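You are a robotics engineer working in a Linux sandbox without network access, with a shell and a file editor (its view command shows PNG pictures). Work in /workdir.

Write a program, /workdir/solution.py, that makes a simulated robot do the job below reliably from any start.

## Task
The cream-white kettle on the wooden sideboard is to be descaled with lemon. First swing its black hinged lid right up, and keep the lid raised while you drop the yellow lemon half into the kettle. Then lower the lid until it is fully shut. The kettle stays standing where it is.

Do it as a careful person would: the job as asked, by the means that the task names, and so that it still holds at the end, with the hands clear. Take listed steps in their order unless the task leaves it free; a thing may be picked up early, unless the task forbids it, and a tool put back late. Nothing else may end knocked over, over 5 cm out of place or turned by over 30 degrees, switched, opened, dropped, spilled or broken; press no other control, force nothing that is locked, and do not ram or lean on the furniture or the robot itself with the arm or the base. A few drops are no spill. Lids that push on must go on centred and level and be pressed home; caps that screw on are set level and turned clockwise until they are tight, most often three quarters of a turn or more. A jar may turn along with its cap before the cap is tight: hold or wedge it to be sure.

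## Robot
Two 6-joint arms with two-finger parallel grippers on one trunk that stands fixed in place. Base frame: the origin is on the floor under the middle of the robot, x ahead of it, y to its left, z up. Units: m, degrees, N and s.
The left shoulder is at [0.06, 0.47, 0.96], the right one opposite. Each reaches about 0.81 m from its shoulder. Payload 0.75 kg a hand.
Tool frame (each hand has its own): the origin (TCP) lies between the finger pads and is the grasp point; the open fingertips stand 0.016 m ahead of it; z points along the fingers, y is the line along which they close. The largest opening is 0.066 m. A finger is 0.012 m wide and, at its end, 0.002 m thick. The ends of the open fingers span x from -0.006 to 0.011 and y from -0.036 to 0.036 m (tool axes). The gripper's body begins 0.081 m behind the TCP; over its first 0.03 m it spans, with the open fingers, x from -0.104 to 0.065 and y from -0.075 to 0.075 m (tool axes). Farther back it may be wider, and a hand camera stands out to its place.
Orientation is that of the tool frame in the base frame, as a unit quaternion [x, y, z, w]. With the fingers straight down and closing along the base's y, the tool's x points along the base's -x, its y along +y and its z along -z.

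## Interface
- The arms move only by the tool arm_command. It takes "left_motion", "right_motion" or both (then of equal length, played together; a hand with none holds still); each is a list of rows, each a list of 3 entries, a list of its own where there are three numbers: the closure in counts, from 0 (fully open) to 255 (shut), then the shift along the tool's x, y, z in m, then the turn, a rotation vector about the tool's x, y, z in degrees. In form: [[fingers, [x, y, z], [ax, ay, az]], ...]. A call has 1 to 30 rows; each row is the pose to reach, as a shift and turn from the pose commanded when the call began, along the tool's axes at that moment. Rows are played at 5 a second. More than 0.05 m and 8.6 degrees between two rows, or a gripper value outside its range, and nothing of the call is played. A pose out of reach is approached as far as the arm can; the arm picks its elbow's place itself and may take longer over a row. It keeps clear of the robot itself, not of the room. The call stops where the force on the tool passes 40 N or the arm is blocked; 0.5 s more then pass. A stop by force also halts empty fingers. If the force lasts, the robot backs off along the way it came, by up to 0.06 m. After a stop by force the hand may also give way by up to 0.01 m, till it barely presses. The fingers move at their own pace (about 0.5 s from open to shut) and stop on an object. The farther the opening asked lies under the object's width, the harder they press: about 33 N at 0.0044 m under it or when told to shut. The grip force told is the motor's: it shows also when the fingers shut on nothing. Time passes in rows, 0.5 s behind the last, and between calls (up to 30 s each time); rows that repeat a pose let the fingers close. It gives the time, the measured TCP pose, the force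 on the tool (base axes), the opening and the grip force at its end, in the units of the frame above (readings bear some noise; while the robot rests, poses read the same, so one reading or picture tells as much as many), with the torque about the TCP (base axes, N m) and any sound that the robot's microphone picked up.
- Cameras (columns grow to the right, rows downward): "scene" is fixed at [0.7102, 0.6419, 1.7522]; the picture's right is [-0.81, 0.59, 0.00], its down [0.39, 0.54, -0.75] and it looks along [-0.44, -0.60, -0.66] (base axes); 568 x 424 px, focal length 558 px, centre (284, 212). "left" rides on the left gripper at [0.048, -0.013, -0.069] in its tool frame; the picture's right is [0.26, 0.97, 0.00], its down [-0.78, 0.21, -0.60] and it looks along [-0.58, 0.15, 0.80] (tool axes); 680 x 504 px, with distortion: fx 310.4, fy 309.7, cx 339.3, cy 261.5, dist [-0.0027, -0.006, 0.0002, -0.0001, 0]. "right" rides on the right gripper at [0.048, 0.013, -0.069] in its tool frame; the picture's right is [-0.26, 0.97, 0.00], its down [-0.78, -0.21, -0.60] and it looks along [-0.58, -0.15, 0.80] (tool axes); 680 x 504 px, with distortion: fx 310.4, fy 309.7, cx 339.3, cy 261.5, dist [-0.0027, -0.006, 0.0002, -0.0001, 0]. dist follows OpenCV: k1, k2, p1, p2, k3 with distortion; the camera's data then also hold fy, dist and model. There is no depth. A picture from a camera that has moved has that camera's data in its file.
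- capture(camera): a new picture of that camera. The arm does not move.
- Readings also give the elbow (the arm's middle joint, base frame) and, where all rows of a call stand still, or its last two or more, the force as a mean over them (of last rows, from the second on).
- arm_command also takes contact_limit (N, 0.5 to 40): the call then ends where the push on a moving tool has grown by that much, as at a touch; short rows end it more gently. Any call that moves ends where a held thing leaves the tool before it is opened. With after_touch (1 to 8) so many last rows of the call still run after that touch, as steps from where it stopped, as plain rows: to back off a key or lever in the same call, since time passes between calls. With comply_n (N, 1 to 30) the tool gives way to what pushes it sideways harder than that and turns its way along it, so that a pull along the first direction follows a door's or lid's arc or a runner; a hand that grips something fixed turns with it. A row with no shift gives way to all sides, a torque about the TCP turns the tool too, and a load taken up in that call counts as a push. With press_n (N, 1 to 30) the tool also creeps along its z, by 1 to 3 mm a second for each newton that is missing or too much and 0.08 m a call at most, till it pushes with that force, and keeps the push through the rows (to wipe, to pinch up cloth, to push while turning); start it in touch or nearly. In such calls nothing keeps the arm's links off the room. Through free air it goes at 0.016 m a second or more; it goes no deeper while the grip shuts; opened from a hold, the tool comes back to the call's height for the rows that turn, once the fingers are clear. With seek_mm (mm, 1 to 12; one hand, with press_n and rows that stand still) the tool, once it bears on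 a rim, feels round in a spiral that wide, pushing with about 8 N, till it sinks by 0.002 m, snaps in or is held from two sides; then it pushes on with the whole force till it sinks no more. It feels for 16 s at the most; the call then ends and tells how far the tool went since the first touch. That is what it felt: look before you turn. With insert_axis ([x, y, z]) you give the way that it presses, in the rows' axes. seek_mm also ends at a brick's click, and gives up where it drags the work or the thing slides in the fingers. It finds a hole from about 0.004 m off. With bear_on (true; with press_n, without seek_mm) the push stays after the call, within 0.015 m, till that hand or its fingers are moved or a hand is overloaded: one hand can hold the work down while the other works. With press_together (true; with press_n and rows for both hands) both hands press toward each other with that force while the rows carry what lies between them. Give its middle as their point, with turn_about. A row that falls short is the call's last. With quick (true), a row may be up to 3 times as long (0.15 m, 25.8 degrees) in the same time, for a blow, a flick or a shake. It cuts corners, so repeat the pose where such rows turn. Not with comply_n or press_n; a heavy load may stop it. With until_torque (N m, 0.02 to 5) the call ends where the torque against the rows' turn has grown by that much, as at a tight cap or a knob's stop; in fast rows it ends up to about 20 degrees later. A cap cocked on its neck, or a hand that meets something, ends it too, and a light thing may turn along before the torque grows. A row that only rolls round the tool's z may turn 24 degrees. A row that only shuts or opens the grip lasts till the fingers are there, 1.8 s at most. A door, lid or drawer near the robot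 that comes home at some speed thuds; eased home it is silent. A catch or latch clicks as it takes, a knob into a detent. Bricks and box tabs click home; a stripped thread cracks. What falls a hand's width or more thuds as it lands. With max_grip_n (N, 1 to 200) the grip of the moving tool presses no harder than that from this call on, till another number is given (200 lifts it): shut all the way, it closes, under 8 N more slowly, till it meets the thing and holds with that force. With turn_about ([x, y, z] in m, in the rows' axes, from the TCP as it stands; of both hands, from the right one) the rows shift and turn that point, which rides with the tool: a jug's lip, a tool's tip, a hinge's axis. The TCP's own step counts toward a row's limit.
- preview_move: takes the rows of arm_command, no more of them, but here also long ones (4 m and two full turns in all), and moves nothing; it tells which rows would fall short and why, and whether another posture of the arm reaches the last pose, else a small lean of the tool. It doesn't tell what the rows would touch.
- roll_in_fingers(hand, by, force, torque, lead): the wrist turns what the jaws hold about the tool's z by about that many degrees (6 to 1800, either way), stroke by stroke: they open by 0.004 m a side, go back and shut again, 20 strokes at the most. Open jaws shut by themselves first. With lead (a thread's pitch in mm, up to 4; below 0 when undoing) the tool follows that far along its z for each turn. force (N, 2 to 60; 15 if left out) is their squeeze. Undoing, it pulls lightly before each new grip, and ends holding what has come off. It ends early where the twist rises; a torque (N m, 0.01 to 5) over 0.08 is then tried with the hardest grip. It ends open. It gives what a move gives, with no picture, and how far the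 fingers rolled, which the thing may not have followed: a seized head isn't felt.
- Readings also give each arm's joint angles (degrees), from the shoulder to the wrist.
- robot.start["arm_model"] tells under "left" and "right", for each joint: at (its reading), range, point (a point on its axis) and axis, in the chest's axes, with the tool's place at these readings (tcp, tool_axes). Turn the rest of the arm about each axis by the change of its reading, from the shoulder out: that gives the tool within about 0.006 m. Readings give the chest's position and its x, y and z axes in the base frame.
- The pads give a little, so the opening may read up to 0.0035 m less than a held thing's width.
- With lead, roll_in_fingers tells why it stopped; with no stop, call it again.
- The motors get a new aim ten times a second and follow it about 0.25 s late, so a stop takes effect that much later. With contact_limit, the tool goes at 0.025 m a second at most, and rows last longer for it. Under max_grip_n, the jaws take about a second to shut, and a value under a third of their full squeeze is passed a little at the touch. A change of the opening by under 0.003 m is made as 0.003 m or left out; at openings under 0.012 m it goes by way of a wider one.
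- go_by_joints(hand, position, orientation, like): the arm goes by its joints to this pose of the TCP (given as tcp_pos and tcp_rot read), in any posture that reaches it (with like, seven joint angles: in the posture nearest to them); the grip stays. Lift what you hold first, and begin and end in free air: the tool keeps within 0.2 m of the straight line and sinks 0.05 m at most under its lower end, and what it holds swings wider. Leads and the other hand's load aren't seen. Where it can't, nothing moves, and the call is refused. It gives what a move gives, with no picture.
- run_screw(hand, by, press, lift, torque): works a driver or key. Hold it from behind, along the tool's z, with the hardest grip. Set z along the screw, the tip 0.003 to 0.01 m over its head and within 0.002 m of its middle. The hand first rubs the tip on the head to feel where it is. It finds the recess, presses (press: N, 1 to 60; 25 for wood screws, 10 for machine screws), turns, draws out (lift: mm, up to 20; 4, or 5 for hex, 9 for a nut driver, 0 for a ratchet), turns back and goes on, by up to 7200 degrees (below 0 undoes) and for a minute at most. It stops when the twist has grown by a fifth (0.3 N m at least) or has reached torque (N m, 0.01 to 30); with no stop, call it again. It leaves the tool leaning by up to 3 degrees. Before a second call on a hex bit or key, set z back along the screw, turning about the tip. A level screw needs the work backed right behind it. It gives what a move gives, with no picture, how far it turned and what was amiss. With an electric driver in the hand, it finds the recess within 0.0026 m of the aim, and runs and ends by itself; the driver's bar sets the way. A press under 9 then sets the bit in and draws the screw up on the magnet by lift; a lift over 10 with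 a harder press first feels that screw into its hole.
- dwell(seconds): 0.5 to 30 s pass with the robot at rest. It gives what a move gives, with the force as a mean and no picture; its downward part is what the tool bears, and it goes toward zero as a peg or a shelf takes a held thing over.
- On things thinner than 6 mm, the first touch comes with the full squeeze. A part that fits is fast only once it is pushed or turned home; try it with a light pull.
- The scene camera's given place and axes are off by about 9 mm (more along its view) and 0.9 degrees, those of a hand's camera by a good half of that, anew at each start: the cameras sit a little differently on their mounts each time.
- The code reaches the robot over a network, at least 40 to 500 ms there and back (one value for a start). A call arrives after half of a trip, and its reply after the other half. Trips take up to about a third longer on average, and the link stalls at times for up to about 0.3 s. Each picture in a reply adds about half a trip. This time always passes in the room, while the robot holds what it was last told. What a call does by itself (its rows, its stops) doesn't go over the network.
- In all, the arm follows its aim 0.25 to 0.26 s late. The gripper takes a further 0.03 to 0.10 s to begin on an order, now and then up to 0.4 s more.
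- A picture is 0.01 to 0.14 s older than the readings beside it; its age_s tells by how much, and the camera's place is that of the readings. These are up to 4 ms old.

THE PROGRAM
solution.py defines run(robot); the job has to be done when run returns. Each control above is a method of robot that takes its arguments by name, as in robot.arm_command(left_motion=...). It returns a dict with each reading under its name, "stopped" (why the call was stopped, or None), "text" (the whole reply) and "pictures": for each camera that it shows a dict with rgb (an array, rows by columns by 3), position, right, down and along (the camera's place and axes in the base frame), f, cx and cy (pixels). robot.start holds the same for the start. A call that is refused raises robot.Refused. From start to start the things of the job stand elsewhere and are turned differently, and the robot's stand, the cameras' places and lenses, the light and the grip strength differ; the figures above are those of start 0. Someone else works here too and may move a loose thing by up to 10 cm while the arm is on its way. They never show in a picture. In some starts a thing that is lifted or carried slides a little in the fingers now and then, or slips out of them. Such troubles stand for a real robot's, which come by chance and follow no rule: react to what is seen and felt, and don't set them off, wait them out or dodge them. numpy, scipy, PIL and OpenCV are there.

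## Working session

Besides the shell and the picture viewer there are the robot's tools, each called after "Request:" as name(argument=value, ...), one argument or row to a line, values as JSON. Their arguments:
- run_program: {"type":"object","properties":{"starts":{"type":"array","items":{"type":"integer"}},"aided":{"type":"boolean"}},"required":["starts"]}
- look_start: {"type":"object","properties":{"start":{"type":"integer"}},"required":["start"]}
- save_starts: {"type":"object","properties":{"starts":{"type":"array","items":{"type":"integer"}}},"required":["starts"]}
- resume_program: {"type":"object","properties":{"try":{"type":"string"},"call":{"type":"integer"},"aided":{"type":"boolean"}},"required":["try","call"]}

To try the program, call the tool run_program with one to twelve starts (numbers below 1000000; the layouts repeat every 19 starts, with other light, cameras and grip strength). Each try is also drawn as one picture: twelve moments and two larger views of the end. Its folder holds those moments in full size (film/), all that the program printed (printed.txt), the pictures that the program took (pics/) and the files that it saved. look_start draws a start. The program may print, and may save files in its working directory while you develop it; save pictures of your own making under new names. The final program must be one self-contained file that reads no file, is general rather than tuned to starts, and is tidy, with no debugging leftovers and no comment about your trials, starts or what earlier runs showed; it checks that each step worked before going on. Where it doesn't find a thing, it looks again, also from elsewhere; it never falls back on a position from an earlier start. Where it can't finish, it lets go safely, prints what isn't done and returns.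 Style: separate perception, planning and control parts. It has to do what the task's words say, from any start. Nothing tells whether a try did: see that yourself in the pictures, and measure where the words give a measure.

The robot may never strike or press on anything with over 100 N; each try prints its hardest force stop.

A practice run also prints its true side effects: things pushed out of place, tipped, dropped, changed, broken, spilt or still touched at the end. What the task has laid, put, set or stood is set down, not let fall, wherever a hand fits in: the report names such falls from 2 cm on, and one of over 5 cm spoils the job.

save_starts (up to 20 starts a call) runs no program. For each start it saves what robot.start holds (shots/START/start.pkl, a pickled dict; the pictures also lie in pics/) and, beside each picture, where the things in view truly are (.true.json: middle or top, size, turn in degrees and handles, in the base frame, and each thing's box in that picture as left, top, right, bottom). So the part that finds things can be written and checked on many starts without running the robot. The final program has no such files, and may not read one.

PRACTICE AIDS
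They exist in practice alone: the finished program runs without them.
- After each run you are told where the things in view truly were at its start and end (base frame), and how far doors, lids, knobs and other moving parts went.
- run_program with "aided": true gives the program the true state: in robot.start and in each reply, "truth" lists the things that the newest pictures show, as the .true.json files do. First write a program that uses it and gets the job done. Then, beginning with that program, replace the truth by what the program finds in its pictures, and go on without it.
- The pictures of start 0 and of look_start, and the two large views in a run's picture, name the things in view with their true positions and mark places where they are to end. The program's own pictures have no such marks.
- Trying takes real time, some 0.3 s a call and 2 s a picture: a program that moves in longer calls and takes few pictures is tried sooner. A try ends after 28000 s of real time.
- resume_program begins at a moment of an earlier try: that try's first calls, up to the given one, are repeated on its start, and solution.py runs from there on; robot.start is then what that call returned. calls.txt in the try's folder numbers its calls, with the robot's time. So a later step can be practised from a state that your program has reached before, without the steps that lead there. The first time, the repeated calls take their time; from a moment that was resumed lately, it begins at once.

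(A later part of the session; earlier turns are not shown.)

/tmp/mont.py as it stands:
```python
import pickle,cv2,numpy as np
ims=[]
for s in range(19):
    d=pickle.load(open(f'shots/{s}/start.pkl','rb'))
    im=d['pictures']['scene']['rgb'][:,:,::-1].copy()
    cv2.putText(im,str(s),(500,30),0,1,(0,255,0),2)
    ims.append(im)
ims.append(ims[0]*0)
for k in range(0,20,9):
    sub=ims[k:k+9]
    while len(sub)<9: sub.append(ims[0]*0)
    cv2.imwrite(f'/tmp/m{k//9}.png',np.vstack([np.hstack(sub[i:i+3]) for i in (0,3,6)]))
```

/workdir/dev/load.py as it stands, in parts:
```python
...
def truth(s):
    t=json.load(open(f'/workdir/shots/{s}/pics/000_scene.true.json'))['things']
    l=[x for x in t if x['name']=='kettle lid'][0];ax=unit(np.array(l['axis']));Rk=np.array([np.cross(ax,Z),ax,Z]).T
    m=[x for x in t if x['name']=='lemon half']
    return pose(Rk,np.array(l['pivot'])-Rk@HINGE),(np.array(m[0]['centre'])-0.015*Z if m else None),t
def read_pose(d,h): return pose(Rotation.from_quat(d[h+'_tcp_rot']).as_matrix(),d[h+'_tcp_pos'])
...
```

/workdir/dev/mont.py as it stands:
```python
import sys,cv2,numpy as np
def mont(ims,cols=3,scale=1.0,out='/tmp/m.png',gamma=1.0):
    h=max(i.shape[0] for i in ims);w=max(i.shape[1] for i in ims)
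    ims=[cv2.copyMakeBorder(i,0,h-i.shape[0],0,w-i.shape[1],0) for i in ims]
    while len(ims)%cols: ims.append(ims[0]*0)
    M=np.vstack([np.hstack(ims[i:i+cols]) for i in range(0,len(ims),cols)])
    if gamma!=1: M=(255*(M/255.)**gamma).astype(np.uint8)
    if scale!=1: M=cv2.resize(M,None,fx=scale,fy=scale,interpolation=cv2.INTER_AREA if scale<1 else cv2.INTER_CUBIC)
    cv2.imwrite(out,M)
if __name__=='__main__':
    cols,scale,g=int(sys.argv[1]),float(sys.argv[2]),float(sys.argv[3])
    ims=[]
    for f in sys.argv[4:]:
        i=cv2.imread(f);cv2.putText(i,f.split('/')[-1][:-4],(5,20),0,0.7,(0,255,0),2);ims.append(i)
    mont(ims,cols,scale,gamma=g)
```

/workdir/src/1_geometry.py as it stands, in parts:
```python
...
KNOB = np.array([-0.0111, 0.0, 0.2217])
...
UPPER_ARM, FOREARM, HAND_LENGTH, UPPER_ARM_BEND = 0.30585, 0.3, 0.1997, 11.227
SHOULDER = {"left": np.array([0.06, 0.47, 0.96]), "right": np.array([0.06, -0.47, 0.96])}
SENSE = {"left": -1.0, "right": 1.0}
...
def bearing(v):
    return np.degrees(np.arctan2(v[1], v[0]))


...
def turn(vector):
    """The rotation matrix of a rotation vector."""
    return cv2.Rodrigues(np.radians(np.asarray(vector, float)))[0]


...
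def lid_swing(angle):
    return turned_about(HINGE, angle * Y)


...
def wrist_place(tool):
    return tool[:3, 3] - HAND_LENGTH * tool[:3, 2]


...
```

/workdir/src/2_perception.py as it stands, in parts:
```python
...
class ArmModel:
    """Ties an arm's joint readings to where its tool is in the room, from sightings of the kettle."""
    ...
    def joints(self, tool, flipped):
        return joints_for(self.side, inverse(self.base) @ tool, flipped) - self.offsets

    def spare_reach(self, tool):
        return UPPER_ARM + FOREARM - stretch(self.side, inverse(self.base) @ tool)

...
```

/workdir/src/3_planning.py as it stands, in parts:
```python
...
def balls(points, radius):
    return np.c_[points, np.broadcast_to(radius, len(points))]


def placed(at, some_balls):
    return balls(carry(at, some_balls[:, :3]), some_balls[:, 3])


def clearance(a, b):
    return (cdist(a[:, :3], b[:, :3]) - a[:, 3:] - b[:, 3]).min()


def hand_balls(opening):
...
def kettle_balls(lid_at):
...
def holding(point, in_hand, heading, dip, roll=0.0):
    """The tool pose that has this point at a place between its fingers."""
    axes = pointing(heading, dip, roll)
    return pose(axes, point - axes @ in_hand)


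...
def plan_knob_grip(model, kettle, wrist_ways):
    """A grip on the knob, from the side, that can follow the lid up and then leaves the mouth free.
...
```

```bash
cd /workdir; cat src/5_task.py; cat dev/wrap.py; ls dev runs
```

```text
# ----------------------------------------------------------------------------------------------
# The job
# ----------------------------------------------------------------------------------------------

# Poses on the way to the knob, each as (share of the turn, back, up).
FAR_FROM_KNOB, NEAR_KNOB, OVER_KNOB = (0.5, 0.09, 0.09), (0.25, 0.01, 0.045), (0.08, 0.0, 0.015)
KNOB_WIDTHS, LEMON_WIDTHS = (0.016, 0.028), (0.02, 0.062)


def note(*a):
    print(*[np.round(x, 3).tolist() if isinstance(x, (np.ndarray, float)) else x for x in a])


class Job:
    def __init__(self, robot):
        self.link = Link(robot)
        self.arms = {side: Arm(self.link, side) for side in SHOULDER}
        self.lid_arm = self.lemon_arm = None
        self.kettle = self.knob_grip = self.lemon = self.lemon_grip = None
        self.lid_at = 0.0
        self.shut_gap = None
        self.lemon_in = self.lid_shut = False

    # Finding things

    def views(self, arms):
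        """The scene camera's picture, then those of these hands from several places."""
        picture = Picture(self.link.capture("scene"))
        yield picture, picture.pose
        for waist, arm in product((50.0, 25.0, 70.0), arms):
            arm.bend_wrist(False, 50.0)
            arm.follow([lookout(waist)], BRISK)
            yield arm.look()

    def locate_kettle(self):
        for picture, camera in self.views(self.arms.values()):
            kettle, support = find_kettle(picture, camera)
            note("kettle", kettle[:2, 3], bearing(kettle[:, 0]), support)
            if support > 0.6:
                break
        else:
            raise Setback("the kettle was not found")
        self.kettle = kettle
        for arm in self.arms.values():
            arm.model = ArmModel(arm.side)

    def locate_lemon(self, arms):
        for picture, camera in self.views(arms):
            places = self.lemon_places(picture, camera)
            note("lemon places", *places)
            if places:
                self.lemon = places[0]
                return
        raise Setback("the lemon was not found")

    def lemon_places(self, picture, camera):
        """Places of the lemon on the sideboard, without yellow seen on or in the kettle."""
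        eye, kettle = camera[:3, 3], placed(self.kettle, kettle_balls(0.0))
        return [place for place in lemon_places(picture, camera)
                if clearance(balls(np.linspace(eye, place, 100), 0.0), kettle[:, :4]) > -0.005]

    def share_out_work(self):
        sides = ("right", "left") if self.lemon[1] > self.kettle[1, 3] else ("left", "right")
        self.lid_arm, self.lemon_arm = (self.arms[side] for side in sides)

    def sight_kettle(self, arm, shape, doubt):
        """Correct the arm's model by a look at the kettle. Gives the picture and its camera in the kettle's frame."""
        picture, camera = arm.look()
        fit = fit_kettle(picture, inverse(self.kettle) @ camera, shape, doubt)
        seen = self.kettle @ fit.camera @ inverse(arm.mount)
        note("sight", arm.side, fit.support, fit.count, (seen - arm.tool)[:3, 3] * 1000, gap(seen, arm.tool)[1])
        if fit.support < 0.42 or fit.count < 25:
            raise Setback(f"the {arm.side} camera does not show the kettle as expected")
        arm.model.add_sighting(arm.joints, seen, carry(self.kettle, KNOB))
        return picture, fit.camera

    def sight_lemon(self):
        """Correct the lemon's place by a look from above. Gives how far off it was."""
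        picture, camera = self.lemon_arm.look()
        fits = [fit_lemon(picture, camera, place) for place in self.lemon_places(picture, camera)[:3]]
        point, support = max(fits, key=lambda fit: fit[1], default=(None, 0.0))
        note("lemon", point, support)
        if support < 0.45:
            raise Setback("the lemon is not where it was seen")
        off, self.lemon = np.linalg.norm(point - self.lemon), point
        return off

    def obstacles(self):
        """What the hand that brings the lemon keeps away from."""
        other = placed(self.lid_arm.tool, hand_balls(self.lid_arm.width)) + [0, 0, 0, 0.02]
        return np.vstack([placed(self.kettle, kettle_balls(self.lid_at)), other])

    # The lid

    def holds_knob(self):
        return self.lid_arm is not None and self.lid_arm.holds(*KNOB_WIDTHS)

    def check_knob(self):
        if not self.holds_knob():
            raise Setback("the knob is not in the fingers")

    def toward_knob(self, stage):
        return knob_approach(self.lid_arm.side, self.kettle, self.knob_grip, *stage)

    def take_knob(self):
        arm = self.lid_arm
        self.knob_grip, flipped = plan_knob_grip(arm.model, self.kettle, (False, True))
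        arm.bend_wrist(flipped, 50.0)
        arm.swing(self.toward_knob(FAR_FROM_KNOB))
        arm.learn_play()
        view = self.sight_kettle(arm, shut_outline, 0.04)
        if self.shut_gap is None:
            self.shut_gap = lid_gap(*view)
        self.knob_grip, _ = plan_knob_grip(arm.model, self.kettle, (flipped,))
        note("grip", bearing(self.knob_grip[:, 2]), np.degrees(np.arcsin(-self.knob_grip[2, 2])), flipped, arm.play, self.shut_gap)
        arm.line(self.toward_knob(NEAR_KNOB))
        self.sight_kettle(arm, shut_outline, 0.01)
        arm.line(self.toward_knob(OVER_KNOB))
        arm.settle(self.toward_knob(OVER_KNOB), 0.003)
        self.sight_kettle(arm, shut_outline, 0.01)
        grip = self.kettle @ self.knob_grip
        arm.line(grip, GENTLE)
        arm.settle(grip)
        note("at knob", (arm.tool - grip)[:3, 3] * 1000, gap(arm.tool, grip)[1])
        arm.grip(SHUT)
        note("knob", arm.width, (arm.tool - grip)[:3, 3] * 1000, gap(arm.tool, grip)[1])
        self.check_knob()

    def held_lid_angle(self):
        lever = carry(inverse(self.kettle) @ self.lid_arm.tool, KNOB_IN_HAND) - HINGE
        rest = KNOB - HINGE
        return np.degrees(np.arctan2(lever[2], -lever[0]) - np.arctan2(rest[2], -rest[0]))

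    def follow_arc(self, goal):
        arm = self.lid_arm
        angles = np.linspace(self.lid_at, goal, int(abs(goal - self.lid_at) / 2.4) + 2)[1:]
        tools = [self.kettle @ lid_swing(angle) @ self.knob_grip for angle in angles]
        try:
            arm.follow([arm.model.joints(tool, arm.flipped) for tool in tools], GENTLE, free=False)
        except Setback:
            self.lid_at = self.held_lid_angle()
            raise
        self.lid_at = goal
        off = inverse(self.kettle @ lid_swing(self.held_lid_angle()) @ self.knob_grip) @ arm.tool
        note("lid", goal, round(self.held_lid_angle(), 1), arm.width, (off[:3, 3] * 1000).round(1), turn_of(off).round(1), self.link.readings[f"{arm.side}_force"], self.link.sounds)

    def swing_lid(self, goal):
        for angle in np.linspace(self.lid_at, goal, int(abs(goal - self.lid_at) / 21) + 2)[1:]:
            self.follow_arc(angle)
            self.check_knob()

    def raise_lid(self):
        self.swing_lid(LID_OPEN)
        for _ in range(3):
            missing = LID_OPEN - self.held_lid_angle()
            if missing < 1.5 or self.lid_at > LID_OPEN + 6:
                break
            self.swing_lid(self.lid_at + min(missing, 4))

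    def leave_knob(self):
        """Open the fingers and rise. A raised lid is first brought down with them."""
        arm = self.lid_arm
        if not self.holds_knob():
            arm.grip(OPEN)
        if self.lid_at > 12:
            self.follow_arc(4.0 if self.holds_knob() else 12.0)
        arm.grip(OPEN)
        self.lid_at = 0.0
        arm.line(self.toward_knob(NEAR_KNOB))
        arm.line(self.toward_knob(FAR_FROM_KNOB))

    def shut_lid(self):
        """Lower the lid and press it till its catch clicks."""
        arm = self.lid_arm
        self.link.sounds.clear()
        self.swing_lid(0.0)
        arm.press_down(lambda: self.link.heard("click") or not self.holds_knob(), 28.0)
        self.leave_knob()
        ajar = lid_gap(*self.sight_kettle(arm, shut_outline, 0.01)) - self.shut_gap
        note("ajar", ajar, self.link.sounds)
        if ajar > (4.0 if self.link.heard("click") else 1.0):
            raise Setback("the lid is not fully shut")
        self.lid_shut = True

    # The lemon

    def holds_lemon(self):
        return self.lemon_arm is not None and self.lemon_arm.holds(*LEMON_WIDTHS)

    def check_lemon(self):
        if not self.holds_lemon():
            raise Setback("the lemon is not in the fingers")

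    def travel(self, tool, pace=BRISK):
        arm = self.lemon_arm
        arm.follow(plan_route(arm.model, arm.joints, arm.model.joints(tool, False), self.obstacles()), pace)

    def plan_lemon_grip(self):
        self.lemon_grip = plan_lemon_grip(self.lemon_arm.model, self.lemon, self.kettle, self.obstacles())

    def plan_drop(self):
        return plan_drop(self.lemon_arm.model, self.kettle, self.obstacles(), self.lemon_grip)

    def inspect_open_kettle(self):
        """Look at the kettle with the hand that is to bring the lemon: where is its mouth, and is the lid up?"""
        arm = self.lemon_arm
        self.plan_lemon_grip()
        self.travel(stood_off(self.plan_drop(), 0.1, 0.07))
        arm.learn_play()
        angle, share = lid_angle(*self.sight_kettle(arm, open_outline, 0.04), np.arange(0.0, 88))
        note("lid seen", angle, share, arm.play)
        if angle < LID_OPEN - 8:
            raise Setback("the lid is not right up")

    def take_lemon(self):
        arm = self.lemon_arm
        self.plan_lemon_grip()
        self.travel(shifted(self.lemon_grip, LEMON_HOVER * Z))
        if self.sight_lemon() > 0.03:
            self.plan_lemon_grip()
            self.travel(shifted(self.lemon_grip, LEMON_HOVER * Z))
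            self.sight_lemon()
        self.plan_lemon_grip()
        axes = self.lemon_grip[:3, :3]
        for height in (0.06, 0.028):
            above = shifted(pinching(self.lemon, axes), height * Z)
            arm.line(above)
            arm.settle(above, 0.004)
            if self.sight_lemon() > 0.015:
                raise Setback("the lemon has moved")
        self.lemon_grip = pinching(self.lemon, axes)
        arm.line(self.lemon_grip, GENTLE)
        note("at lemon", (arm.tool - self.lemon_grip)[:3, 3] * 1000)
        arm.grip(SHUT, max_grip_n=14)
        note("lemon width", arm.width)
        self.check_lemon()
        arm.line(shifted(self.lemon_grip, 0.02 * Z), GENTLE)
        self.check_lemon()
        arm.line(shifted(self.lemon_grip, 0.1 * Z))
        self.check_lemon()

    def drop_lemon(self):
        arm = self.lemon_arm
        drop = self.plan_drop()
        self.travel(drop_approach(drop), STEADY)
        self.check_lemon()
        self.check_knob()
        arm.line(drop)
        arm.settle(drop, 0.004)
        self.check_lemon()
        self.check_knob()
        note("lemon width", arm.width)
        self.link.sounds.clear()
        arm.grip(OPEN)
        picture, camera = arm.look()
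        note("inside", yellow_share(picture, camera, carry(self.kettle, mouth_points())), self.link.sounds)
        self.lemon_in = True
        arm.line(stood_off(drop, 0.1, 0.05))
        arm.follow([np.r_[lookout(25.0)[:3], arm.joints[3:]]], BRISK)

    def work(self):
        self.locate_kettle()
        self.locate_lemon(self.arms.values())
        self.share_out_work()
        self.take_knob()
        self.raise_lid()
        self.inspect_open_kettle()
        self.take_lemon()
        self.drop_lemon()
        self.shut_lid()


def run(robot):
    Job(robot).work()


import pickle as _pickle
_run = run


class _Log:
    def __init__(self, robot):
        self._robot, self.log = robot, [("start", {}, robot.start)]
        self.start, self.Refused = robot.start, robot.Refused

    def __getattr__(self, name):
        def call(**kw):
            reply = getattr(self._robot, name)(**kw)
            self.log.append((name, kw, reply))
            return reply
        return call


def run(robot):
    log = _Log(robot)
    try:
        _run(log)
    finally:
        _pickle.dump(log.log, open("log.pkl", "wb"))


_n = [0]


def _draw(pic, cam, outline, text):
    im = (255 * pic.rgb[:, :, ::-1] ** 0.6).astype(np.uint8).copy()
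    for u in pic.project(cam, outline.points):
        ok = sample(pic.free, u[None])[0] > 0.5
        cv2.circle(im, tuple((np.clip(u, -99, 2000) * 8).astype(int)), 9, (0, 255, 0) if ok else (255, 0, 0), -1, cv2.LINE_AA, 3)
    cv2.putText(im, "%d %s" % (_n[0], text), (5, 22), 0, 0.8, (0, 255, 255), 2)
    cv2.imwrite("fit%02d.jpg" % _n[0], im)
    _n[0] += 1


_fk, _fl = fit_kettle, fit_lemon


def fit_kettle(picture, camera, shape, doubt):
    f = _fk(picture, camera, shape, doubt)
    _draw(picture, f.camera, shape(f.camera[:3, 3]), "%.2f %d" % (f.support, f.count))
    return f


def fit_lemon(picture, camera, place):
    r = _fl(picture, camera, place)
    _draw(picture, shifted(camera, -r[0]), lemon_outline(camera[:3, 3] - r[0]), "%.2f" % r[1])
    return r
dev:
K.json
ctl0.py
e1.py
e2.py
ffit.py
ffit2.py
kfit.py
kfit0.py
kin.py
kmod.py
lg.py
load.py
mkreplay.py
mont.py
t1.py
t2.py
t3.py
t4.py
t5.py
tp.py
tplan.py
ty.py
vis0.py
wrap.py
zoom.py

runs:
002_start0
003_start0
004_start0
005_start0
006_start0
007_start0
008_start0
009_start1
009_start17
009_start3
009_start7
010_start17
```

View /workdir/runs/009_start1/film.png

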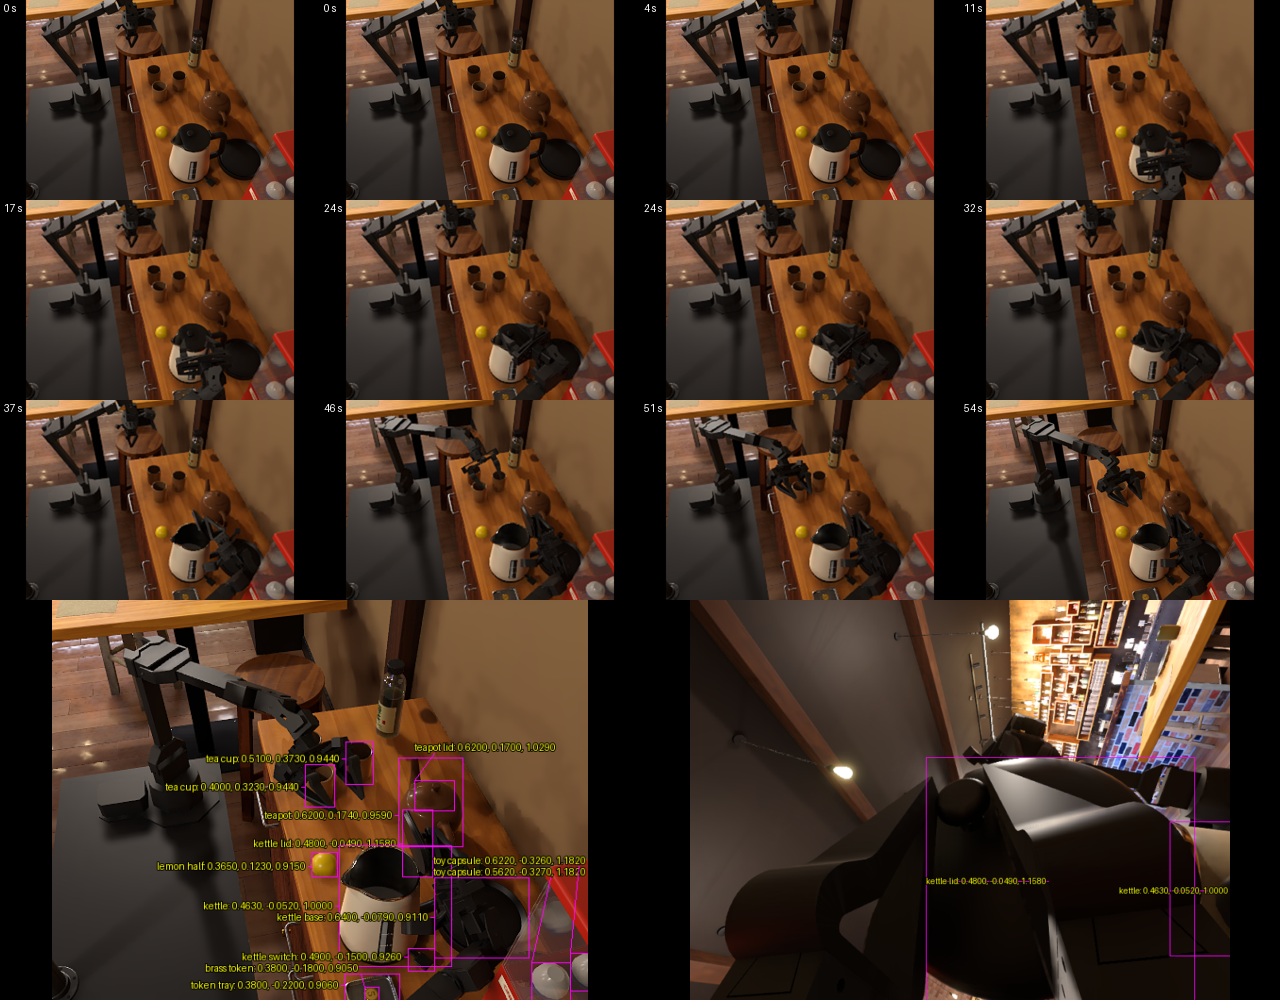

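```bash
cd /workdir; cat dev/tplan.py dev/load.py dev/lg.py dev/mkreplay.py; ls shots; cat shots/1/pics/*scene.true.json | head -c 3000
```

```text
from load import *
def hd(T): 
    z=T[:3,2];return round(bearing(z)),round(-np.degrees(np.arcsin(z[2])))
for s in range(19):
    K,L,_=truth(s);R=ArmModel('right');M=ArmModel('left');t=time.time()
    g,f=plan_knob_grip(R,K,(False,True));T=[K@lid_swing(a)@g for a in(0,82)]
    ob=np.vstack([placed(K,kettle_balls(82)),placed(T[1],hand_balls(0.023))])
    A=plan_lemon_grip(M,L,K,ob);G=pose(A,L-A@LEMON_IN_HAND);D=plan_drop(M,K,ob,G)
    print(s,K[:2,3].round(2),round(bearing(K[:,0])),'grip',hd(g),f,'spare',[round(R.spare_reach(x)*1000) for x in T],R.joints(T[0],f).round(),R.joints(T[1],f).round(),'V1',R.joints(knob_approach('right',K,g,.5,.09,.09),f).round(),R.joints(knob_approach('right',K,g,.25,.01,.04),f).round())
    print('    drop',hd(D),round(D[2,1],2),M.joints(D,False).round(),round(M.spare_reach(D)*1000),'clr',round(clearance(placed(D,hand_balls(.066)),ob)*1000),round(clearance(placed(D,hand_balls(.066)),ob[-16:])*1000),M.joints(drop_approach(D),False).round())
import glob,pickle,json,time,sys
sys.path.insert(0,'/workdir/dev')
exec(''.join(open(f).read() for f in sorted(glob.glob('/workdir/src/[0-9]_*.py'))))
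from mont import mont
np.set_printoptions(precision=3,suppress=True,linewidth=200)
def start(s): return pickle.load(open(f'/workdir/shots/{s}/start.pkl','rb'))
def truth(s):
    t=json.load(open(f'/workdir/shots/{s}/pics/000_scene.true.json'))['things']
    l=[x for x in t if x['name']=='kettle lid'][0];ax=unit(np.array(l['axis']));Rk=np.array([np.cross(ax,Z),ax,Z]).T
    m=[x for x in t if x['name']=='lemon half']
    return pose(Rk,np.array(l['pivot'])-Rk@HINGE),(np.array(m[0]['centre'])-0.015*Z if m else None),t
def read_pose(d,h): return pose(Rotation.from_quat(d[h+'_tcp_rot']).as_matrix(),d[h+'_tcp_pos'])
def overlay(pic,cam,outline,g=0.6):
    im=(255*pic.rgb[:,:,::-1]**g).astype(np.uint8).copy()
    for u in pic.project(cam,outline.points): cv2.circle(im,tuple((np.clip(u,-99,2000)*8).astype(int)),9,(0,255,0),-1,cv2.LINE_AA,3)
    return im
from load import *
run=sys.argv[1];log=pickle.load(open(glob.glob(f'/workdir/runs/{run}*/log.pkl')[0],'rb'))
a,b=(int(sys.argv[2]),int(sys.argv[3])) if len(sys.argv)>2 else (0,999)
for i,(n,kw,r) in enumerate(log):
    if not a<=i<=b: continue
    if n=='capture': print(i,'capture',kw['camera']);continue
    if n=='start': continue
    h=kw.get('hand') or ('left' if 'left_motion' in kw else 'right')
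    extra={k:v for k,v in r.items() if not k.startswith(('left','right','chest')) and k not in('text','time','pictures') and v}
    print(i,n[:3],h[0],len(kw.get(h+'_motion',[])),r['time'],r[h+'_tcp_pos'],'F',r[h+'_force'],r[h+'_grip_width'],r[h+'_grasp_force'],extra)
import sys,pickle,glob
run,a,b=sys.argv[1],int(sys.argv[2]),int(sys.argv[3])
log=pickle.load(open(f'/workdir/runs/{run}/log.pkl','rb'))
calls=[kw['right_motion'] for n,kw,r in log[a:b+1] if n=='arm_command' and 'right_motion' in kw]
s=open('/workdir/src/1_geometry.py').read()+f'''
CALLS={calls!r}
def run(robot):
    k=0
    for rows in CALLS:
        prev=np.eye(4)
        for j,(g,p,r) in enumerate(rows[:-1]):
            T=pose(turn(r),p);d=inverse(prev)@T;prev=T;k+=1
            r=robot.arm_command(right_motion=[[g,d[:3,3].tolist(),turn_of(d).tolist()]])
            if k>12 and k%3: continue
            t=robot.capture(camera='scene')['truth'];t=t['things'] if isinstance(t,dict) else t
            t={{x['name']:x for x in t}};l=t.get('kettle lid',{{}})
            if k==1: print(l)
            print(k,r['right_tcp_pos'],r['right_force'][2],r['right_grip_width'],r.get('heard'),[v for n,v in l.items() if n in('pivot','axis','at','angle','turned_to','now')],t.get('kettle',{{}}).get('centre'))
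'''
open('/workdir/solution.py','w').write(s)
0
1
10
11
12
13
14
15
16
17
18
2
3
4
5
6
7
8
9
{"time_s": 0.0, "things": [{"name": "kettle lid", "centre": [0.433, -0.056, 1.099], "handles": [[0.417, -0.057, 1.122]], "moves": "turns", "axis": [0.0, 1.0, 0.0], "pivot": [0.492, -0.057, 1.099], "now": -0.0, "shut_open": [0.0, 82.0], "box": [323, 261, 395, 322]}, {"name": "lemon half", "centre": [0.365, 0.123, 0.915], "size": [0.058, 0.058, 0.03], "yaw": -21.0, "tilt": 0, "foot_top_z": [0.9, 0.93], "box": [275, 267, 302, 293]}, {"name": "kettle", "centre": [0.461, -0.057, 0.998], "size": [0.219, 0.156, 0.196], "yaw": 0.0, "tilt": 0, "foot_top_z": [0.9, 1.096], "handles": [[0.555, -0.057, 1.013]], "box": [303, 276, 427, 390]}, {"name": "tea cup", "centre": [0.4, 0.443, 0.944], "size": [0.07, 0.07, 0.088], "yaw": 0.0, "tilt": 0, "foot_top_z": [0.9, 0.988], "box": [256, 138, 286, 182]}, {"name": "capsule knob", "centre": [0.51, -0.46, 1.02], "handles": [[0.5, -0.46, 1.02]], "moves": "turns", "axis": [1.0, 0.0, 0.0], "pivot": [0.52, -0.46, 1.02], "now": -0.0, "shut_open": [0.0, 360.0]}, {"name": "toy capsule", "centre": [0.563, -0.451, 1.182], "size": [0.048, 0.048, 0.045], "yaw": -1.0, "tilt": 0, "foot_top_z": [1.16, 1.205]}, {"name": "toy capsule", "centre": [0.562, -0.514, 1.182], "size": [0.048, 0.048, 0.045], "yaw": 2.0, "tilt": 0, "foot_top_z": [1.16, 1.205]}, {"name": "toy capsule", "centre": [0.562, -0.39, 1.182], "size": [0.048, 0.048, 0.045], "yaw": 0.0, "tilt": 0, "foot_top_z": [1.16, 1.205]}, {"name": "tea cup", "centre": [0.4, 0.323, 0.944], "size": [0.07, 0.07, 0.088], "yaw": 5.0, "tilt": 0, "foot_top_z": [0.9, 0.988], "box": [267, 172, 299, 219]}, {"name": "toy capsule", "centre": [0.562, -0.327, 1.182], "size": [0.048, 0.048, 0.045], "yaw": 7.0, "tilt": 0, "foot_top_z":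 [1.16, 1.205], "box": [508, 384, 549, 424]}, {"name": "beer ticket key", "centre": [0.436, -0.755, 1.17], "handles": [[0.432, -0.755, 1.17]], "moves": "slides", "axis": [1.0, 0.0, 0.0], "now": -0.0, "shut_open": [0.0, 0.004]}, {"name": "tea cup", "centre": [0.51, 0.373, 0.944], "size": [0.07, 0.07, 0.088], "yaw": 0.0, "tilt": 0, "foot_top_z": [0.9, 0.988], "box": [309, 150, 340, 196]}, {"name": "toy capsule", "centre": [0.621, -0.513, 1.182], "size": [0.048, 0.048, 0.045], "yaw": 3.0, "tilt": 0, "foot_top_z": [1.16, 1.205]}, {"name": "toy capsule", "centre": [0.62, -0.39, 1.182], "size": [0.048, 0.048, 0.045], "yaw": -4.0, "tilt": 0, "foot_top_z": [1.16, 1.205]}, {"name": "brass token", "centre": [0.38, -0.26, 0.905], "size": [0.027, 0.026, 0.003], "yaw": -160.0, "tilt": 0, "foot_top_z": [0.904, 0.907]}, {"name": "green tea bottle cap", "centre": [0.64, 0.52, 1.111], "size": [0.042, 0.042, 0.02], "yaw": -90.0, "tilt": 0, "foot_top_z": [1.101, 1.121], "box": [355, 62, 374, 80]}]}
```

```bash
cd /workdir/dev; cat > tc.py <<'E'
from load import *
def corner(t):
    k=[x for x in t if x['name']=='capsule knob']
    return np.array(k[0]['centre'][:2])+[0.01,0.17] if k else None
def elbow(side,j):
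    b=turn(SENSE[side]*j[0]*Z)@turn((j[1]+UPPER_ARM_BEND)*Y);return SHOULDER[side]+UPPER_ARM*b[:,2]
def boxd(p,c):
    d=np.stack([c[0]-p[:,0],p[:,1]-c[1]],1);return np.where((d>0).any(1),np.linalg.norm(np.maximum(d,0),axis=1),d.max(1))
def mach(R,T,f,c):
    w=wrist_place(T);e=elbow('right',R.joints(T,f));return boxd(np.linspace(e,w,40),c).min()
if __name__=='__main__':
  R=ArmModel('right')
  for s in range(19):
    K,L,t=truth(s);c=corner(t);g,f=plan_knob_grip(R,K,(False,True))
    print(s,K[:2,3].round(3),round(bearing(K[:,0])),c,round(bearing((K@g)[:,2])),round(np.degrees(np.arcsin(-g[2,2]))),f,[round(1000*mach(R,K@lid_swing(a)@g,f,c)) for a in (0,20,40,60,82)] if c is not None else None)
  K,L,t=truth(1);c=corner(t);hand=hand_balls(.023);over=balls(DROP_POINT+np.outer([0.0,0.04,0.08],Z),0.04)
  for h in list(range(10,160,10)):
    for dip in (6,12,20):
      g=holding(KNOB,KNOB_IN_HAND,h,dip);A=np.linspace(0,82,9);T=[K@lid_swing(a)@g for a in A]
      J=np.array([R.joints(x,False) for x in T])
      body=min(clearance(placed(lid_swing(a)@g,hand[hand[:,2]<-0.05]),kettle_balls(a)) for a in A)
      print(h,dip,'mach',round(1000*min(mach(R,x,False,c) for x in T)),'spare',round(1000*min(R.spare_reach(x) for x in T)),'q5',J[:,4].min().round(),J[:,4].max().round(),'q4',J[[0,-1],3].round(),'q6',J[[0,-1],5].round(),'body',round(1000*body),'free',round(1000*clearance(placed(lid_swing(82)@g,hand[hand[:,2]<-0.08]),over)))
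E
python3 tc.py
```

```text
0 [ 0.48  -0.012] 0 [ 0.57 -0.29] 106 6 True [91, 84, 76, 70, 65]
1 [ 0.43  -0.057] 0 [ 0.52 -0.29] 122 15 False [53, 43, 37, 34, 35]
2 [ 0.48  -0.069] -87 [ 0.57 -0.44] 3 11 False [435, 426, 414, 398, 378]
3 [0.425 0.063] -104 [ 0.52 -0.29] 6 15 False [383, 382, 381, 380, 379]
4 [ 0.43  -0.037] 0 [ 0.52 -0.29] 122 11 False [67, 58, 53, 52, 53]
5 [0.436 0.01 ] -93 [ 0.52 -0.34] -3 11 False [393, 389, 384, 378, 370]
6 [0.457 0.008] -92 [ 0.52 -0.29] -2 11 False [363, 358, 350, 340, 328]
7 [0.43  0.063] 0 [ 0.52 -0.29] 106 6 True [148, 140, 131, 124, 119]
8 [0.358 0.02 ] 0 [ 0.52 -0.29] 122 20 False [156, 139, 127, 120, 120]
9 [0.43  0.061] 0 [ 0.52 -0.29] 106 6 True [147, 138, 130, 123, 117]
10 [0.43  0.065] 0 [ 0.52 -0.29] 106 6 True [150, 141, 133, 126, 120]
11 [ 0.498 -0.   ] -81 [ 0.62 -0.49] 9 11 False [506, 498, 487, 473, 456]
12 [0.377 0.089] -96 [ 0.52 -0.24] 10 11 False [400, 399, 397, 396, 395]
13 [0.442 0.026] -93 [ 0.52 -0.29] -3 11 False [376, 372, 366, 358, 349]
14 [0.358 0.07 ] 0 [ 0.52 -0.24] 118 15 False [151, 135, 124, 118, 116]
15 [0.384 0.02 ] 0 [ 0.52 -0.29] 122 15 False [135, 123, 114, 110, 112]
16 [ 0.44  -0.003] -1 [ 0.57 -0.29] 109 11 True [121, 109, 99, 92, 87]
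17 [0.487 0.035] -109 [ 0.57 -0.34] 5 15 False [408, 406, 405, 403, 403]
18 [0.419 0.002] -89 [ 0.52 -0.49] 1 11 False [452, 445, 439, 435, 429]
10 6 mach 165 spare -107 q5 55.0 113.0 q4 [-95.   7.] q6 [ -71. -137.] body 6 free 7
10 12 mach 154 spare -121 q5 55.0 117.0 q4 [-86.  11.] q6 [ -80. -137.] body 12 free 15
10 20 mach 141 spare -138 q5 55.0 122.0 q4 [-72.  18.] q6 [ -92. -135.] body 21 free 27
20 6 mach 142 spare -85 q5 41.0 107.0 q4 [-103.   15.] q6 [ -66. -138.] body 3 free 10
20 12 mach 131 spare -99 q5 42.0 111.0 q4 [-90.  20.] q6 [ -78. -138.] body 9 free 18
20 20 mach 119 spare -118 q5 42.0 116.0 q4 [-73.  26.] q6 [ -95. -137.] body 18 free 30
30 6 mach 118 spare -62 q5 27.0 101.0 q4 [-115.   24.] q6 [ -58. -140.] body 3 free 15
30 12 mach 108 spare -77 q5 27.0 106.0 q4 [-98.  28.] q6 [ -75. -140.] body 10 free 23
30 20 mach 97 spare -97 q5 29.0 111.0 q4 [-71.  34.] q6 [-101. -140.] body 18 free 34
40 6 mach 94 spare -38 q5 11.0 96.0 q4 [-138.   33.] q6 [ -38. -142.] body 9 free 21
40 12 mach 85 spare -55 q5 14.0 100.0 q4 [-113.   37.] q6 [ -63. -143.] body 14 free 29
40 20 mach 76 spare -76 q5 15.0 106.0 q4 [-61.  42.] q6 [-115. -143.] body 21 free 40
50 6 mach 72 spare -16 q5 5.0 90.0 q4 [175.  42.] q6 [   5. -145.] body 10 free 28
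50 12 mach 64 spare -33 q5 7.0 95.0 q4 [167.  46.] q6 [  12. -146.] body 15 free 36
50 20 mach 57 spare -56 q5 7.0 101.0 q4 [12. 50.] q6 [ 168. -147.] body 21 free 47
60 6 mach 52 spare 6 q5 20.0 83.0 q4 [132.  52.] q6 [  44. -152.] body 8 free 36
60 12 mach 46 spare -12 q5 18.0 90.0 q4 [109.  55.] q6 [  67. -151.] body 13 free 44
60 20 mach 40 spare -37 q5 18.0 97.0 q4 [64. 59.] q6 [ 111. -152.] body 20 free 54
70 6 mach 37 spare 25 q5 35.0 75.0 q4 [112.  64.] q6 [  60. -166.] body 7 free 44
70 12 mach 31 spare 6 q5 32.0 84.0 q4 [96. 65.] q6 [  76. -159.] body 12 free 51
70 20 mach 27 spare -20 q5 31.0 93.0 q4 [72. 68.] q6 [  99. -157.] body 19 free 61
80 6 mach 27 spare 41 q5 48.0 72.0 q4 [101.  77.] q6 [  68. -178.] body 6 free 51
80 12 mach 22 spare 21 q5 45.0 79.0 q4 [89. 76.] q6 [  79. -173.] body 11 free 59
80 20 mach 18 spare -6 q5 45.0 90.0 q4 [73. 77.] q6 [  94. -163.] body 18 free 69
90 6 mach 22 spare 53 q5 60.0 72.0 q4 [94. 89.] q6 [ 72. 171.] body 4 free 52
90 12 mach 17 spare 32 q5 58.0 79.0 q4 [85. 88.] q6 [ 80. 176.] body 9 free 60
90 20 mach 14 spare 4 q5 58.0 88.0 q4 [72. 87.] q6 [  92. -172.] body 17 free 71
100 6 mach 23 spare 60 q5 71.0 76.0 q4 [ 89. 101.] q6 [ 76. 162.] body 3 free 51
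100 12 mach 18 spare 39 q5 70.0 81.0 q4 [81. 98.] q6 [ 82. 167.] body 9 free 60
100 20 mach 14 spare 11 q5 70.0 88.0 q4 [71. 96.] q6 [ 90. 176.] body 17 free 71
110 6 mach 29 spare 63 q5 79.0 85.0 q4 [ 85. 112.] q6 [ 79. 154.] body 2 free 45
110 12 mach 24 spare 42 q5 81.0 88.0 q4 [ 79. 109.] q6 [ 84. 159.] body 8 free 54
110 20 mach 20 spare 13 q5 81.0 93.0 q4 [ 70. 106.] q6 [ 91. 168.] body 16 free 65
120 6 mach 38 spare 48 q5 84.0 94.0 q4 [ 84. 121.] q6 [ 84. 148.] body 1 free 39
120 12 mach 33 spare 30 q5 87.0 96.0 q4 [ 78. 118.] q6 [ 87. 153.] body 7 free 48
120 20 mach 30 spare 5 q5 91.0 100.0 q4 [ 70. 115.] q6 [ 92. 163.] body 16 free 60
130 6 mach 46 spare 20 q5 89.0 103.0 q4 [ 84. 130.] q6 [ 91. 144.] body 0 free 34
130 12 mach 43 spare 7 q5 91.0 104.0 q4 [ 79. 127.] q6 [ 94. 149.] body 7 free 43
130 20 mach 40 spare -13 q5 92.0 107.0 q4 [ 73. 124.] q6 [ 99. 160.] body 8 free 55
140 6 mach 57 spare -10 q5 94.0 112.0 q4 [ 89. 139.] q6 [101. 142.] body -13 free 29
140 12 mach 55 spare -20 q5 94.0 113.0 q4 [ 83. 135.] q6 [101. 147.] body -10 free 38
140 20 mach 53 spare -36 q5 94.0 115.0 q4 [ 75. 132.] q6 [100. 156.] body -11 free 50
150 6 mach 70 spare -41 q5 96.0 121.0 q4 [ 90. 147.] q6 [100. 142.] body -30 free 25
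150 12 mach 69 spare -48 q5 94.0 121.0 q4 [ 84. 144.] q6 [ 99. 147.] body -29 free 34
150 20 mach 67 spare -60 q5 98.0 123.0 q4 [ 76. 140.] q6 [ 97. 150.] body -27 free 46
```

```bash
cd /workdir; ls runs/009_start1 runs/009_start1/film; cat runs/009_start1/printed.txt | cut -c1-220; python3 dev/lg.py 009_start1/ 0 60 2>&1 | tail -3; cd dev; python3 - <<'E'
from load import *
log=pickle.load(open('/workdir/runs/009_start1/log.pkl','rb'))
for i,(n,kw,r) in enumerate(log):
    if n=='arm_command' and 'right_motion' in kw: print(i,r['right_tcp_pos'],r['right_force'],r['right_ft_torque'],r['right_joint angles'],r['right_elbow'])
E
```

```text
runs/009_start1:
calls.txt
film
film.png
fit00.jpg
fit01.jpg
fit02.jpg
fit03.jpg
log.pkl
pics
printed.txt
solution.py

runs/009_start1/film:
00_0s.png
01_0s.png
02_4s.png
03_11s.png
04_17s.png
05_24s.png
06_24s.png
07_32s.png
08_37s.png
09_46s.png
10_51s.png
11_54s.png
kettle [0.421, -0.054] 0.063 0.851
lemon places [0.353, 0.123, 0.9]
mount right [8.852, 1.799, -6.891]
sight right 0.929 117 [-11.463, 10.467, -13.364] 4.588
grip 122.0 11.0 False [0.1, 0.8, 0.4, 0.2, 0.25, 0.1] -2.0
mount right [8.782, 1.565, -7.095]
sight right 0.863 82 [-4.473, 4.99, -0.832] 1.647
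mount right [8.932, 1.521, -6.927]
sight right 0.77 67 [-0.099, 0.989, -0.184] 1.358
at knob [-0.233, 0.974, -0.876] 0.587
knob 0.023 [-0.489, 0.856, 0.016] 0.417
lid 20.5 17.2 0.022 [0.1, 0.7, 1.1] [0.8, 0.8, 3.8] [-8.6, -3.9, -2.6] []
lid 41.0 39.0 0.022 [0.2, 1.5, 1.9] [0.3, 0.4, 2.5] [-22.1, -10.1, -3.3] []
lid 61.5 57.9 0.022 [1.2, 2.6, 5.6] [0.1, 0.9, 2.7] [-2.0, 0.6, 2.1] []
lid 82.0 76.5 0.022 [1.6, 3.8, 7.8] [0.4, 1.7, 3.9] [12.5, 8.4, -0.1] []
lid 86.0 80.8 0.022 [1.6, 3.7, 7.9] [0.4, 2.0, 4.0] [27.7, 12.9, 4.1] []
mount left [9.35, 0.567, -5.648]
sight left 0.541 93 [-1.446, 3.295, 7.169] 3.22
lid seen 1.0 0.372 [0.15, 1.0, 0.4, 0.2, 0.15, 0.1]
Traceback (most recent call last):
  File "solution.py", line 1265, in run
    _run(log)
    ~~~~^^^^^
  File "solution.py", line 1242, in run
    Job(robot).work()
    ~~~~~~~~~~~~~~~^^
  File "solution.py", line 1235, in work
    self.inspect_open_kettle()
    ~~~~~~~~~~~~~~~~~~~~~~~~^^
  File "solution.py", line 1181, in inspect_open_kettle
    raise Setback("the lid is not right up")
<run_path>.Setback: the lid is not right up
    run=sys.argv[1];log=pickle.load(open(glob.glob(f'/workdir/runs/{run}*/log.pkl')[0],'rb'))
                                         ~~~~~~~~~~~~~~~~~~~~~~~~~~~~~~~~~~~~~~~~~~^^^
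IndexError: list index out of range
3 [0.3887, -0.2069, 1.1822] [-8.6, -4.7, -3.7] [-0.22, 0.13, 0.25] [16.3, -4.9, 0.0, 90.5, 55.8, 76.0, 75.2] [0.092, -0.4611, 1.264]
4 [0.4057, -0.1498, 1.2067] [-13.2, -7.1, -6.6] [-0.21, 0.01, 0.35] [21.1, -0.4, 0.0, 90.4, 72.8, 66.3, 97.5] [0.114, -0.4489, 1.26]
5 [0.3843, -0.1442, 1.2341] [-1.5, 0.4, -8.3] [-0.07, -0.12, -0.38] [22.2, -2.3, 0.0, 89.2, 75.0, 68.3, 99.6] [0.1039, -0.452, 1.2619]
6 [0.3673, -0.14, 1.2583] [-0.1, 0.4, -8.5] [-0.07, -0.14, -0.36] [23.1, -3.5, 0.0, 87.5, 76.6, 70.0, 101.4] [0.0981, -0.4541, 1.263]
7 [0.3884, -0.1471, 1.2321] [0.4, -0.4, 4.4] [0.09, 0.11, 0.25] [21.7, -2.1, 0.0, 89.1, 74.4, 68.2, 99.3] [0.1049, -0.4519, 1.2619]
8 [0.4055, -0.1487, 1.2075] [1.6, 1.4, 5.3] [0.03, 0.12, 0.27] [21.1, -0.2, 0.0, 90.1, 73.0, 66.6, 97.3] [0.115, -0.449, 1.26]
10 [0.4257, -0.084, 1.181] [-18.1, -9.1, -7.6] [-0.08, -0.13, -0.33] [25.0, 21.3, 0.0, 70.2, 81.7, 81.1, 91.5] [0.2091, -0.401, 1.2178]
12 [0.4278, -0.0775, 1.1544] [-21.9, -10.1, -6.1] [-0.05, -0.1, -0.34] [25.2, 32.0, 0.0, 58.7, 83.0, 92.6, 89.1] [0.2501, -0.3809, 1.183]
14 [0.4289, -0.0789, 1.1386] [-23.7, -10.9, -5.4] [-0.08, -0.06, -0.23] [25.3, 38.0, 0.0, 51.6, 83.2, 98.9, 89.3] [0.2691, -0.3711, 1.1601]
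15 [0.4288, -0.079, 1.1386] [-1.2, -1.3, 2.3] [-0.14, -0.13, -0.19] [25.3, 37.9, 0.0, 51.6, 83.2, 98.9, 89.2] [0.2691, -0.3711, 1.1601]
16 [0.4401, -0.0808, 1.1579] [-8.6, -3.9, -2.6] [-0.43, 0.09, 0.4] [24.6, 43.0, 0.0, 45.5, 93.7, 101.6, 109.3] [0.286, -0.3669, 1.1393]
17 [0.4616, -0.0823, 1.1764] [-22.1, -10.1, -3.3] [-0.29, 0.03, 0.42] [24.1, 47.0, 0.0, 42.1, 105.2, 99.9, 127.3] [0.298, -0.364, 1.121]
18 [0.4844, -0.0799, 1.1869] [-2.0, 0.6, 2.1] [-0.52, -0.44, 0.26] [24.3, 48.3, 0.0, 43.8, 114.5, 95.5, 141.2] [0.2999, -0.361, 1.115]
19 [0.5093, -0.0778, 1.1898] [12.5, 8.4, -0.1] [-0.29, -0.51, 0.35] [24.8, 47.7, 0.0, 49.4, 123.2, 90.2, 153.3] [0.298, -0.36, 1.1181]
20 [0.5151, -0.0783, 1.1892] [27.7, 12.9, 4.1] [-1.11, -0.85, 0.7] [24.9, 47.1, 0.0, 51.4, 125.0, 88.8, 155.6] [0.296, -0.36, 1.1209]
```

```bash
cd /workdir; for s in 3 7 17; do cut -c1-200 runs/009_start$s/printed.txt | grep -v -e File -e '^  ' -e mount; done; cd dev; python3 - <<'E'
from load import *
log=pickle.load(open('/workdir/runs/009_start3/log.pkl','rb'))
cmd=None
for i,(n,kw,r) in enumerate(log):
    if n=='arm_command' and 'right_motion' in kw: print(i,len(kw['right_motion']),np.round(kw['right_motion'][-1][1],4),r['right_tcp_pos'],r['right_force'],r['right_joint angles'])
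E
```

```text
kettle [0.433, 0.056] -103.97 0.798
lemon places [0.377, 0.289, 0.9]
sight right 0.782 111 [-3.033, -3.741, 3.843] 3.494
grip 114.0 15.0 False [0.05, 0.95, 0.4, 0.0, 0.25, 0.5] 1.25
sight right 0.756 93 [1.113, -2.483, -1.404] 0.696
sight right 0.6 45 [0.697, 1.442, -0.651] 0.876
at knob [-0.752, -0.114, 2.964] 0.476
knob 0.022 [-0.619, 0.067, 2.961] 0.67
Traceback (most recent call last):
<run_path>.Setback: the right arm was stopped: stopped in row 9 (right hand): the held thing left the tool; the commanded pose is now the measured one
kettle [0.416, 0.074] 0.065 0.773
lemon places [0.403, 0.25, 0.9]
sight right 0.778 140 [-12.417, 19.008, -10.293] 3.923
grip 106.0 6.0 True [0.05, 1.15, 0.4, 0.1, 0.05, 0.0] -1.25
sight right 0.79 64 [-2.232, 3.243, -0.844] 1.762
sight right 0.721 44 [-0.332, 0.434, 0.607] 0.316
at knob [-0.304, -0.068, 0.611] 0.174
knob 0.023 [-0.027, 0.115, -0.109] 0.145
lid 20.5 18.1 0.023 [0.2, -0.0, 0.9] [0.4, 0.2, 2.3] [-24.7, -17.4, -5.5] []
lid 41.0 39.3 0.023 [0.1, 0.0, 0.5] [0.3, -0.0, 1.8] [-23.6, -17.7, -6.2] []
lid 61.5 59.7 0.023 [-0.2, 0.5, -0.0] [0.4, -0.0, 1.5] [-28.1, -18.0, -4.9] []
lid 82.0 80.5 0.023 [-0.2, 0.7, 0.0] [0.2, -0.1, 0.9] [-5.7, -3.4, 1.0] []
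sight left 0.612 98 [-18.686, 2.587, -6.871] 4.35
lid seen 1.0 0.461 [0.3, 0.7, 0.5, 0.0, 0.05, 0.55]
Traceback (most recent call last):
<run_path>.Setback: the lid is not right up
kettle [0.477, 0.029] -108.981 0.925
lemon places [0.43, 0.237, 0.9]
sight right 0.724 105 [-7.172, -11.952, -2.962] 4.635
grip 118.0 15.0 False [0.15, 1.1, 0.2, 0.0, 0.15, 0.4] 2.25
sight right 0.768 96 [0.662, -1.695, -0.246] 0.92
sight right 0.782 68 [0.249, 0.818, 0.024] 0.568
at knob [-0.236, -0.828, -1.363] 0.533
knob 0.023 [-1.258, -0.357, -0.227] 0.296
lid 20.5 12.5 0.022 [-2.1, 2.5, -2.4] [1.6, 2.7, 8.4] [13.3, 32.2, -1.0] []
lid 41.0 36.1 0.022 [-2.2, 1.7, -3.7] [1.2, 0.9, 5.6] [12.8, 27.5, -1.9] []
lid 61.5 60.2 0.022 [-0.9, 0.9, -1.5] [0.1, -0.2, 2.7] [8.8, 17.1, -5.6] []
lid 82.0 81.5 0.022 [0.3, -0.4, 0.4] [0.1, -0.3, 0.9] [-2.7, -3.6, 2.5] []
sight left 0.684 93 [-9.946, 7.806, 7.865] 2.434
lid seen 0.0 0.42 [0.1, 1.05, 0.5, 0.3, 0.35, 0.3]
Traceback (most recent call last):
<run_path>.Setback: the lid is not right up
3 20 [-0.157  0.181 -0.013] [0.4517, -0.2915, 1.168] [-10.1, -8.5, -8.1] [39.6, -3.2, 0.0, 83.4, -35.6, 75.1, -59.9]
4 18 [-0.293 -0.027 -0.154] [0.3465, 0.022, 1.2027] [-5.4, -16.5, -7.5] [73.1, 10.5, 0.0, 77.2, -65.9, 46.1, -110.2]
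5 3 [ 0.028  0.007 -0.026] [0.3384, 0.0186, 1.2206] [1.0, -2.4, -9.2] [74.0, 9.5, 0.0, 75.2, -63.6, 47.8, -108.3]
6 3 [ 0.015  0.001 -0.019] [0.3291, 0.0087, 1.2391] [2.1, 0.9, -8.0] [74.8, 7.3, 0.0, 74.6, -61.6, 49.6, -106.7]
7 3 [-0.037  0.001  0.033] [0.3421, 0.0162, 1.2179] [-1.1, 3.8, 7.2] [73.6, 9.4, 0.0, 75.9, -64.4, 47.7, -107.7]
8 3 [-0.013 -0.002  0.011] [0.3463, 0.0236, 1.204] [-1.7, 2.8, 5.9] [73.2, 10.9, 0.0, 76.2, -65.2, 46.6, -111.2]
10 9 [-0.011  0.006  0.091] [0.4229, 0.0607, 1.1616] [-8.3, -23.5, -8.0] [68.8, 30.2, 0.0, 54.8, -66.2, 53.2, -111.6]
12 5 [-0.023 -0.006  0.015] [0.4317, 0.0669, 1.1343] [-8.7, -26.5, -7.9] [69.9, 38.8, 0.0, 45.2, -68.9, 62.3, -108.0]
13 2 [-0.    -0.002 -0.002] [0.4297, 0.0687, 1.1346] [-8.1, -27.3, -8.2] [70.3, 39.4, 0.0, 44.4, -69.4, 62.9, -109.1]
15 4 [-0.014 -0.001  0.003] [0.4295, 0.0693, 1.1227] [-5.1, -19.9, -4.1] [70.9, 41.9, 0.0, 42.3, -70.9, 65.8, -105.8]
16 2 [ 0.012  0.008 -0.007] [0.4294, 0.0662, 1.1196] [10.1, 26.1, 5.9] [70.9, 41.9, 0.0, 42.9, -71.4, 66.7, -105.5]
17 2 [ 0.002 -0.003 -0.002] [0.4275, 0.0688, 1.118] [5.7, 17.8, 0.9] [71.1, 41.8, 0.0, 43.3, -71.4, 66.2, -105.3]
18 2 [ 0.009  0.004 -0.001] [0.4267, 0.068, 1.1221] [-0.1, 0.3, -7.4] [71.1, 41.4, 0.0, 43.2, -70.9, 66.2, -106.0]
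19 2 [-0.022 -0.005  0.01 ] [0.4277, 0.0672, 1.1243] [-8.5, -25.3, -6.7] [71.1, 41.6, 0.0, 42.8, -71.6, 66.5, -105.3]
20 4 [0. 0. 0.] [0.4279, 0.0674, 1.1241] [-4.7, -9.1, -0.4] [71.1, 41.6, 0.0, 42.9, -71.8, 66.4, -105.0]
21 10 [ 0.033  0.018 -0.017] [0.4259, 0.0568, 1.1387] [-3.7, -11.1, -3.4] [70.8, 34.5, 0.0, 57.8, -83.7, 59.9, -76.8]
```

```bash
cd /workdir; python3 dev/mont.py 3 0.75 1.0 runs/009_start1/fit03.jpg runs/009_start7/fit03.jpg runs/009_start17/fit03.jpg; cd dev; python3 - <<'E'
from load import *
for s in (1,7,17):
    log=pickle.load(open(f'/workdir/runs/009_start{s}/log.pkl','rb'))
    r=[r for n,kw,r in log if n=='capture'][-1];T=read_pose(r,'left');K,L,_=truth(s)
    print(s,(T[:3,3]-K[:3,3]).round(3),bearing(T[:,2]).round(),np.degrees(np.arcsin(-T[2,2])).round(),r['left_joint angles'])
E
```

```text
Traceback (most recent call last):
  File "<stdin>", line 4, in <module>
  File "/workdir/dev/load.py", line 12, in read_pose
    def read_pose(d,h): return pose(Rotation.from_quat(d[h+'_tcp_rot']).as_matrix(),d[h+'_tcp_pos'])
                                                       ~^^^^^^^^^^^^^^
KeyError: 'left_tcp_rot'
```

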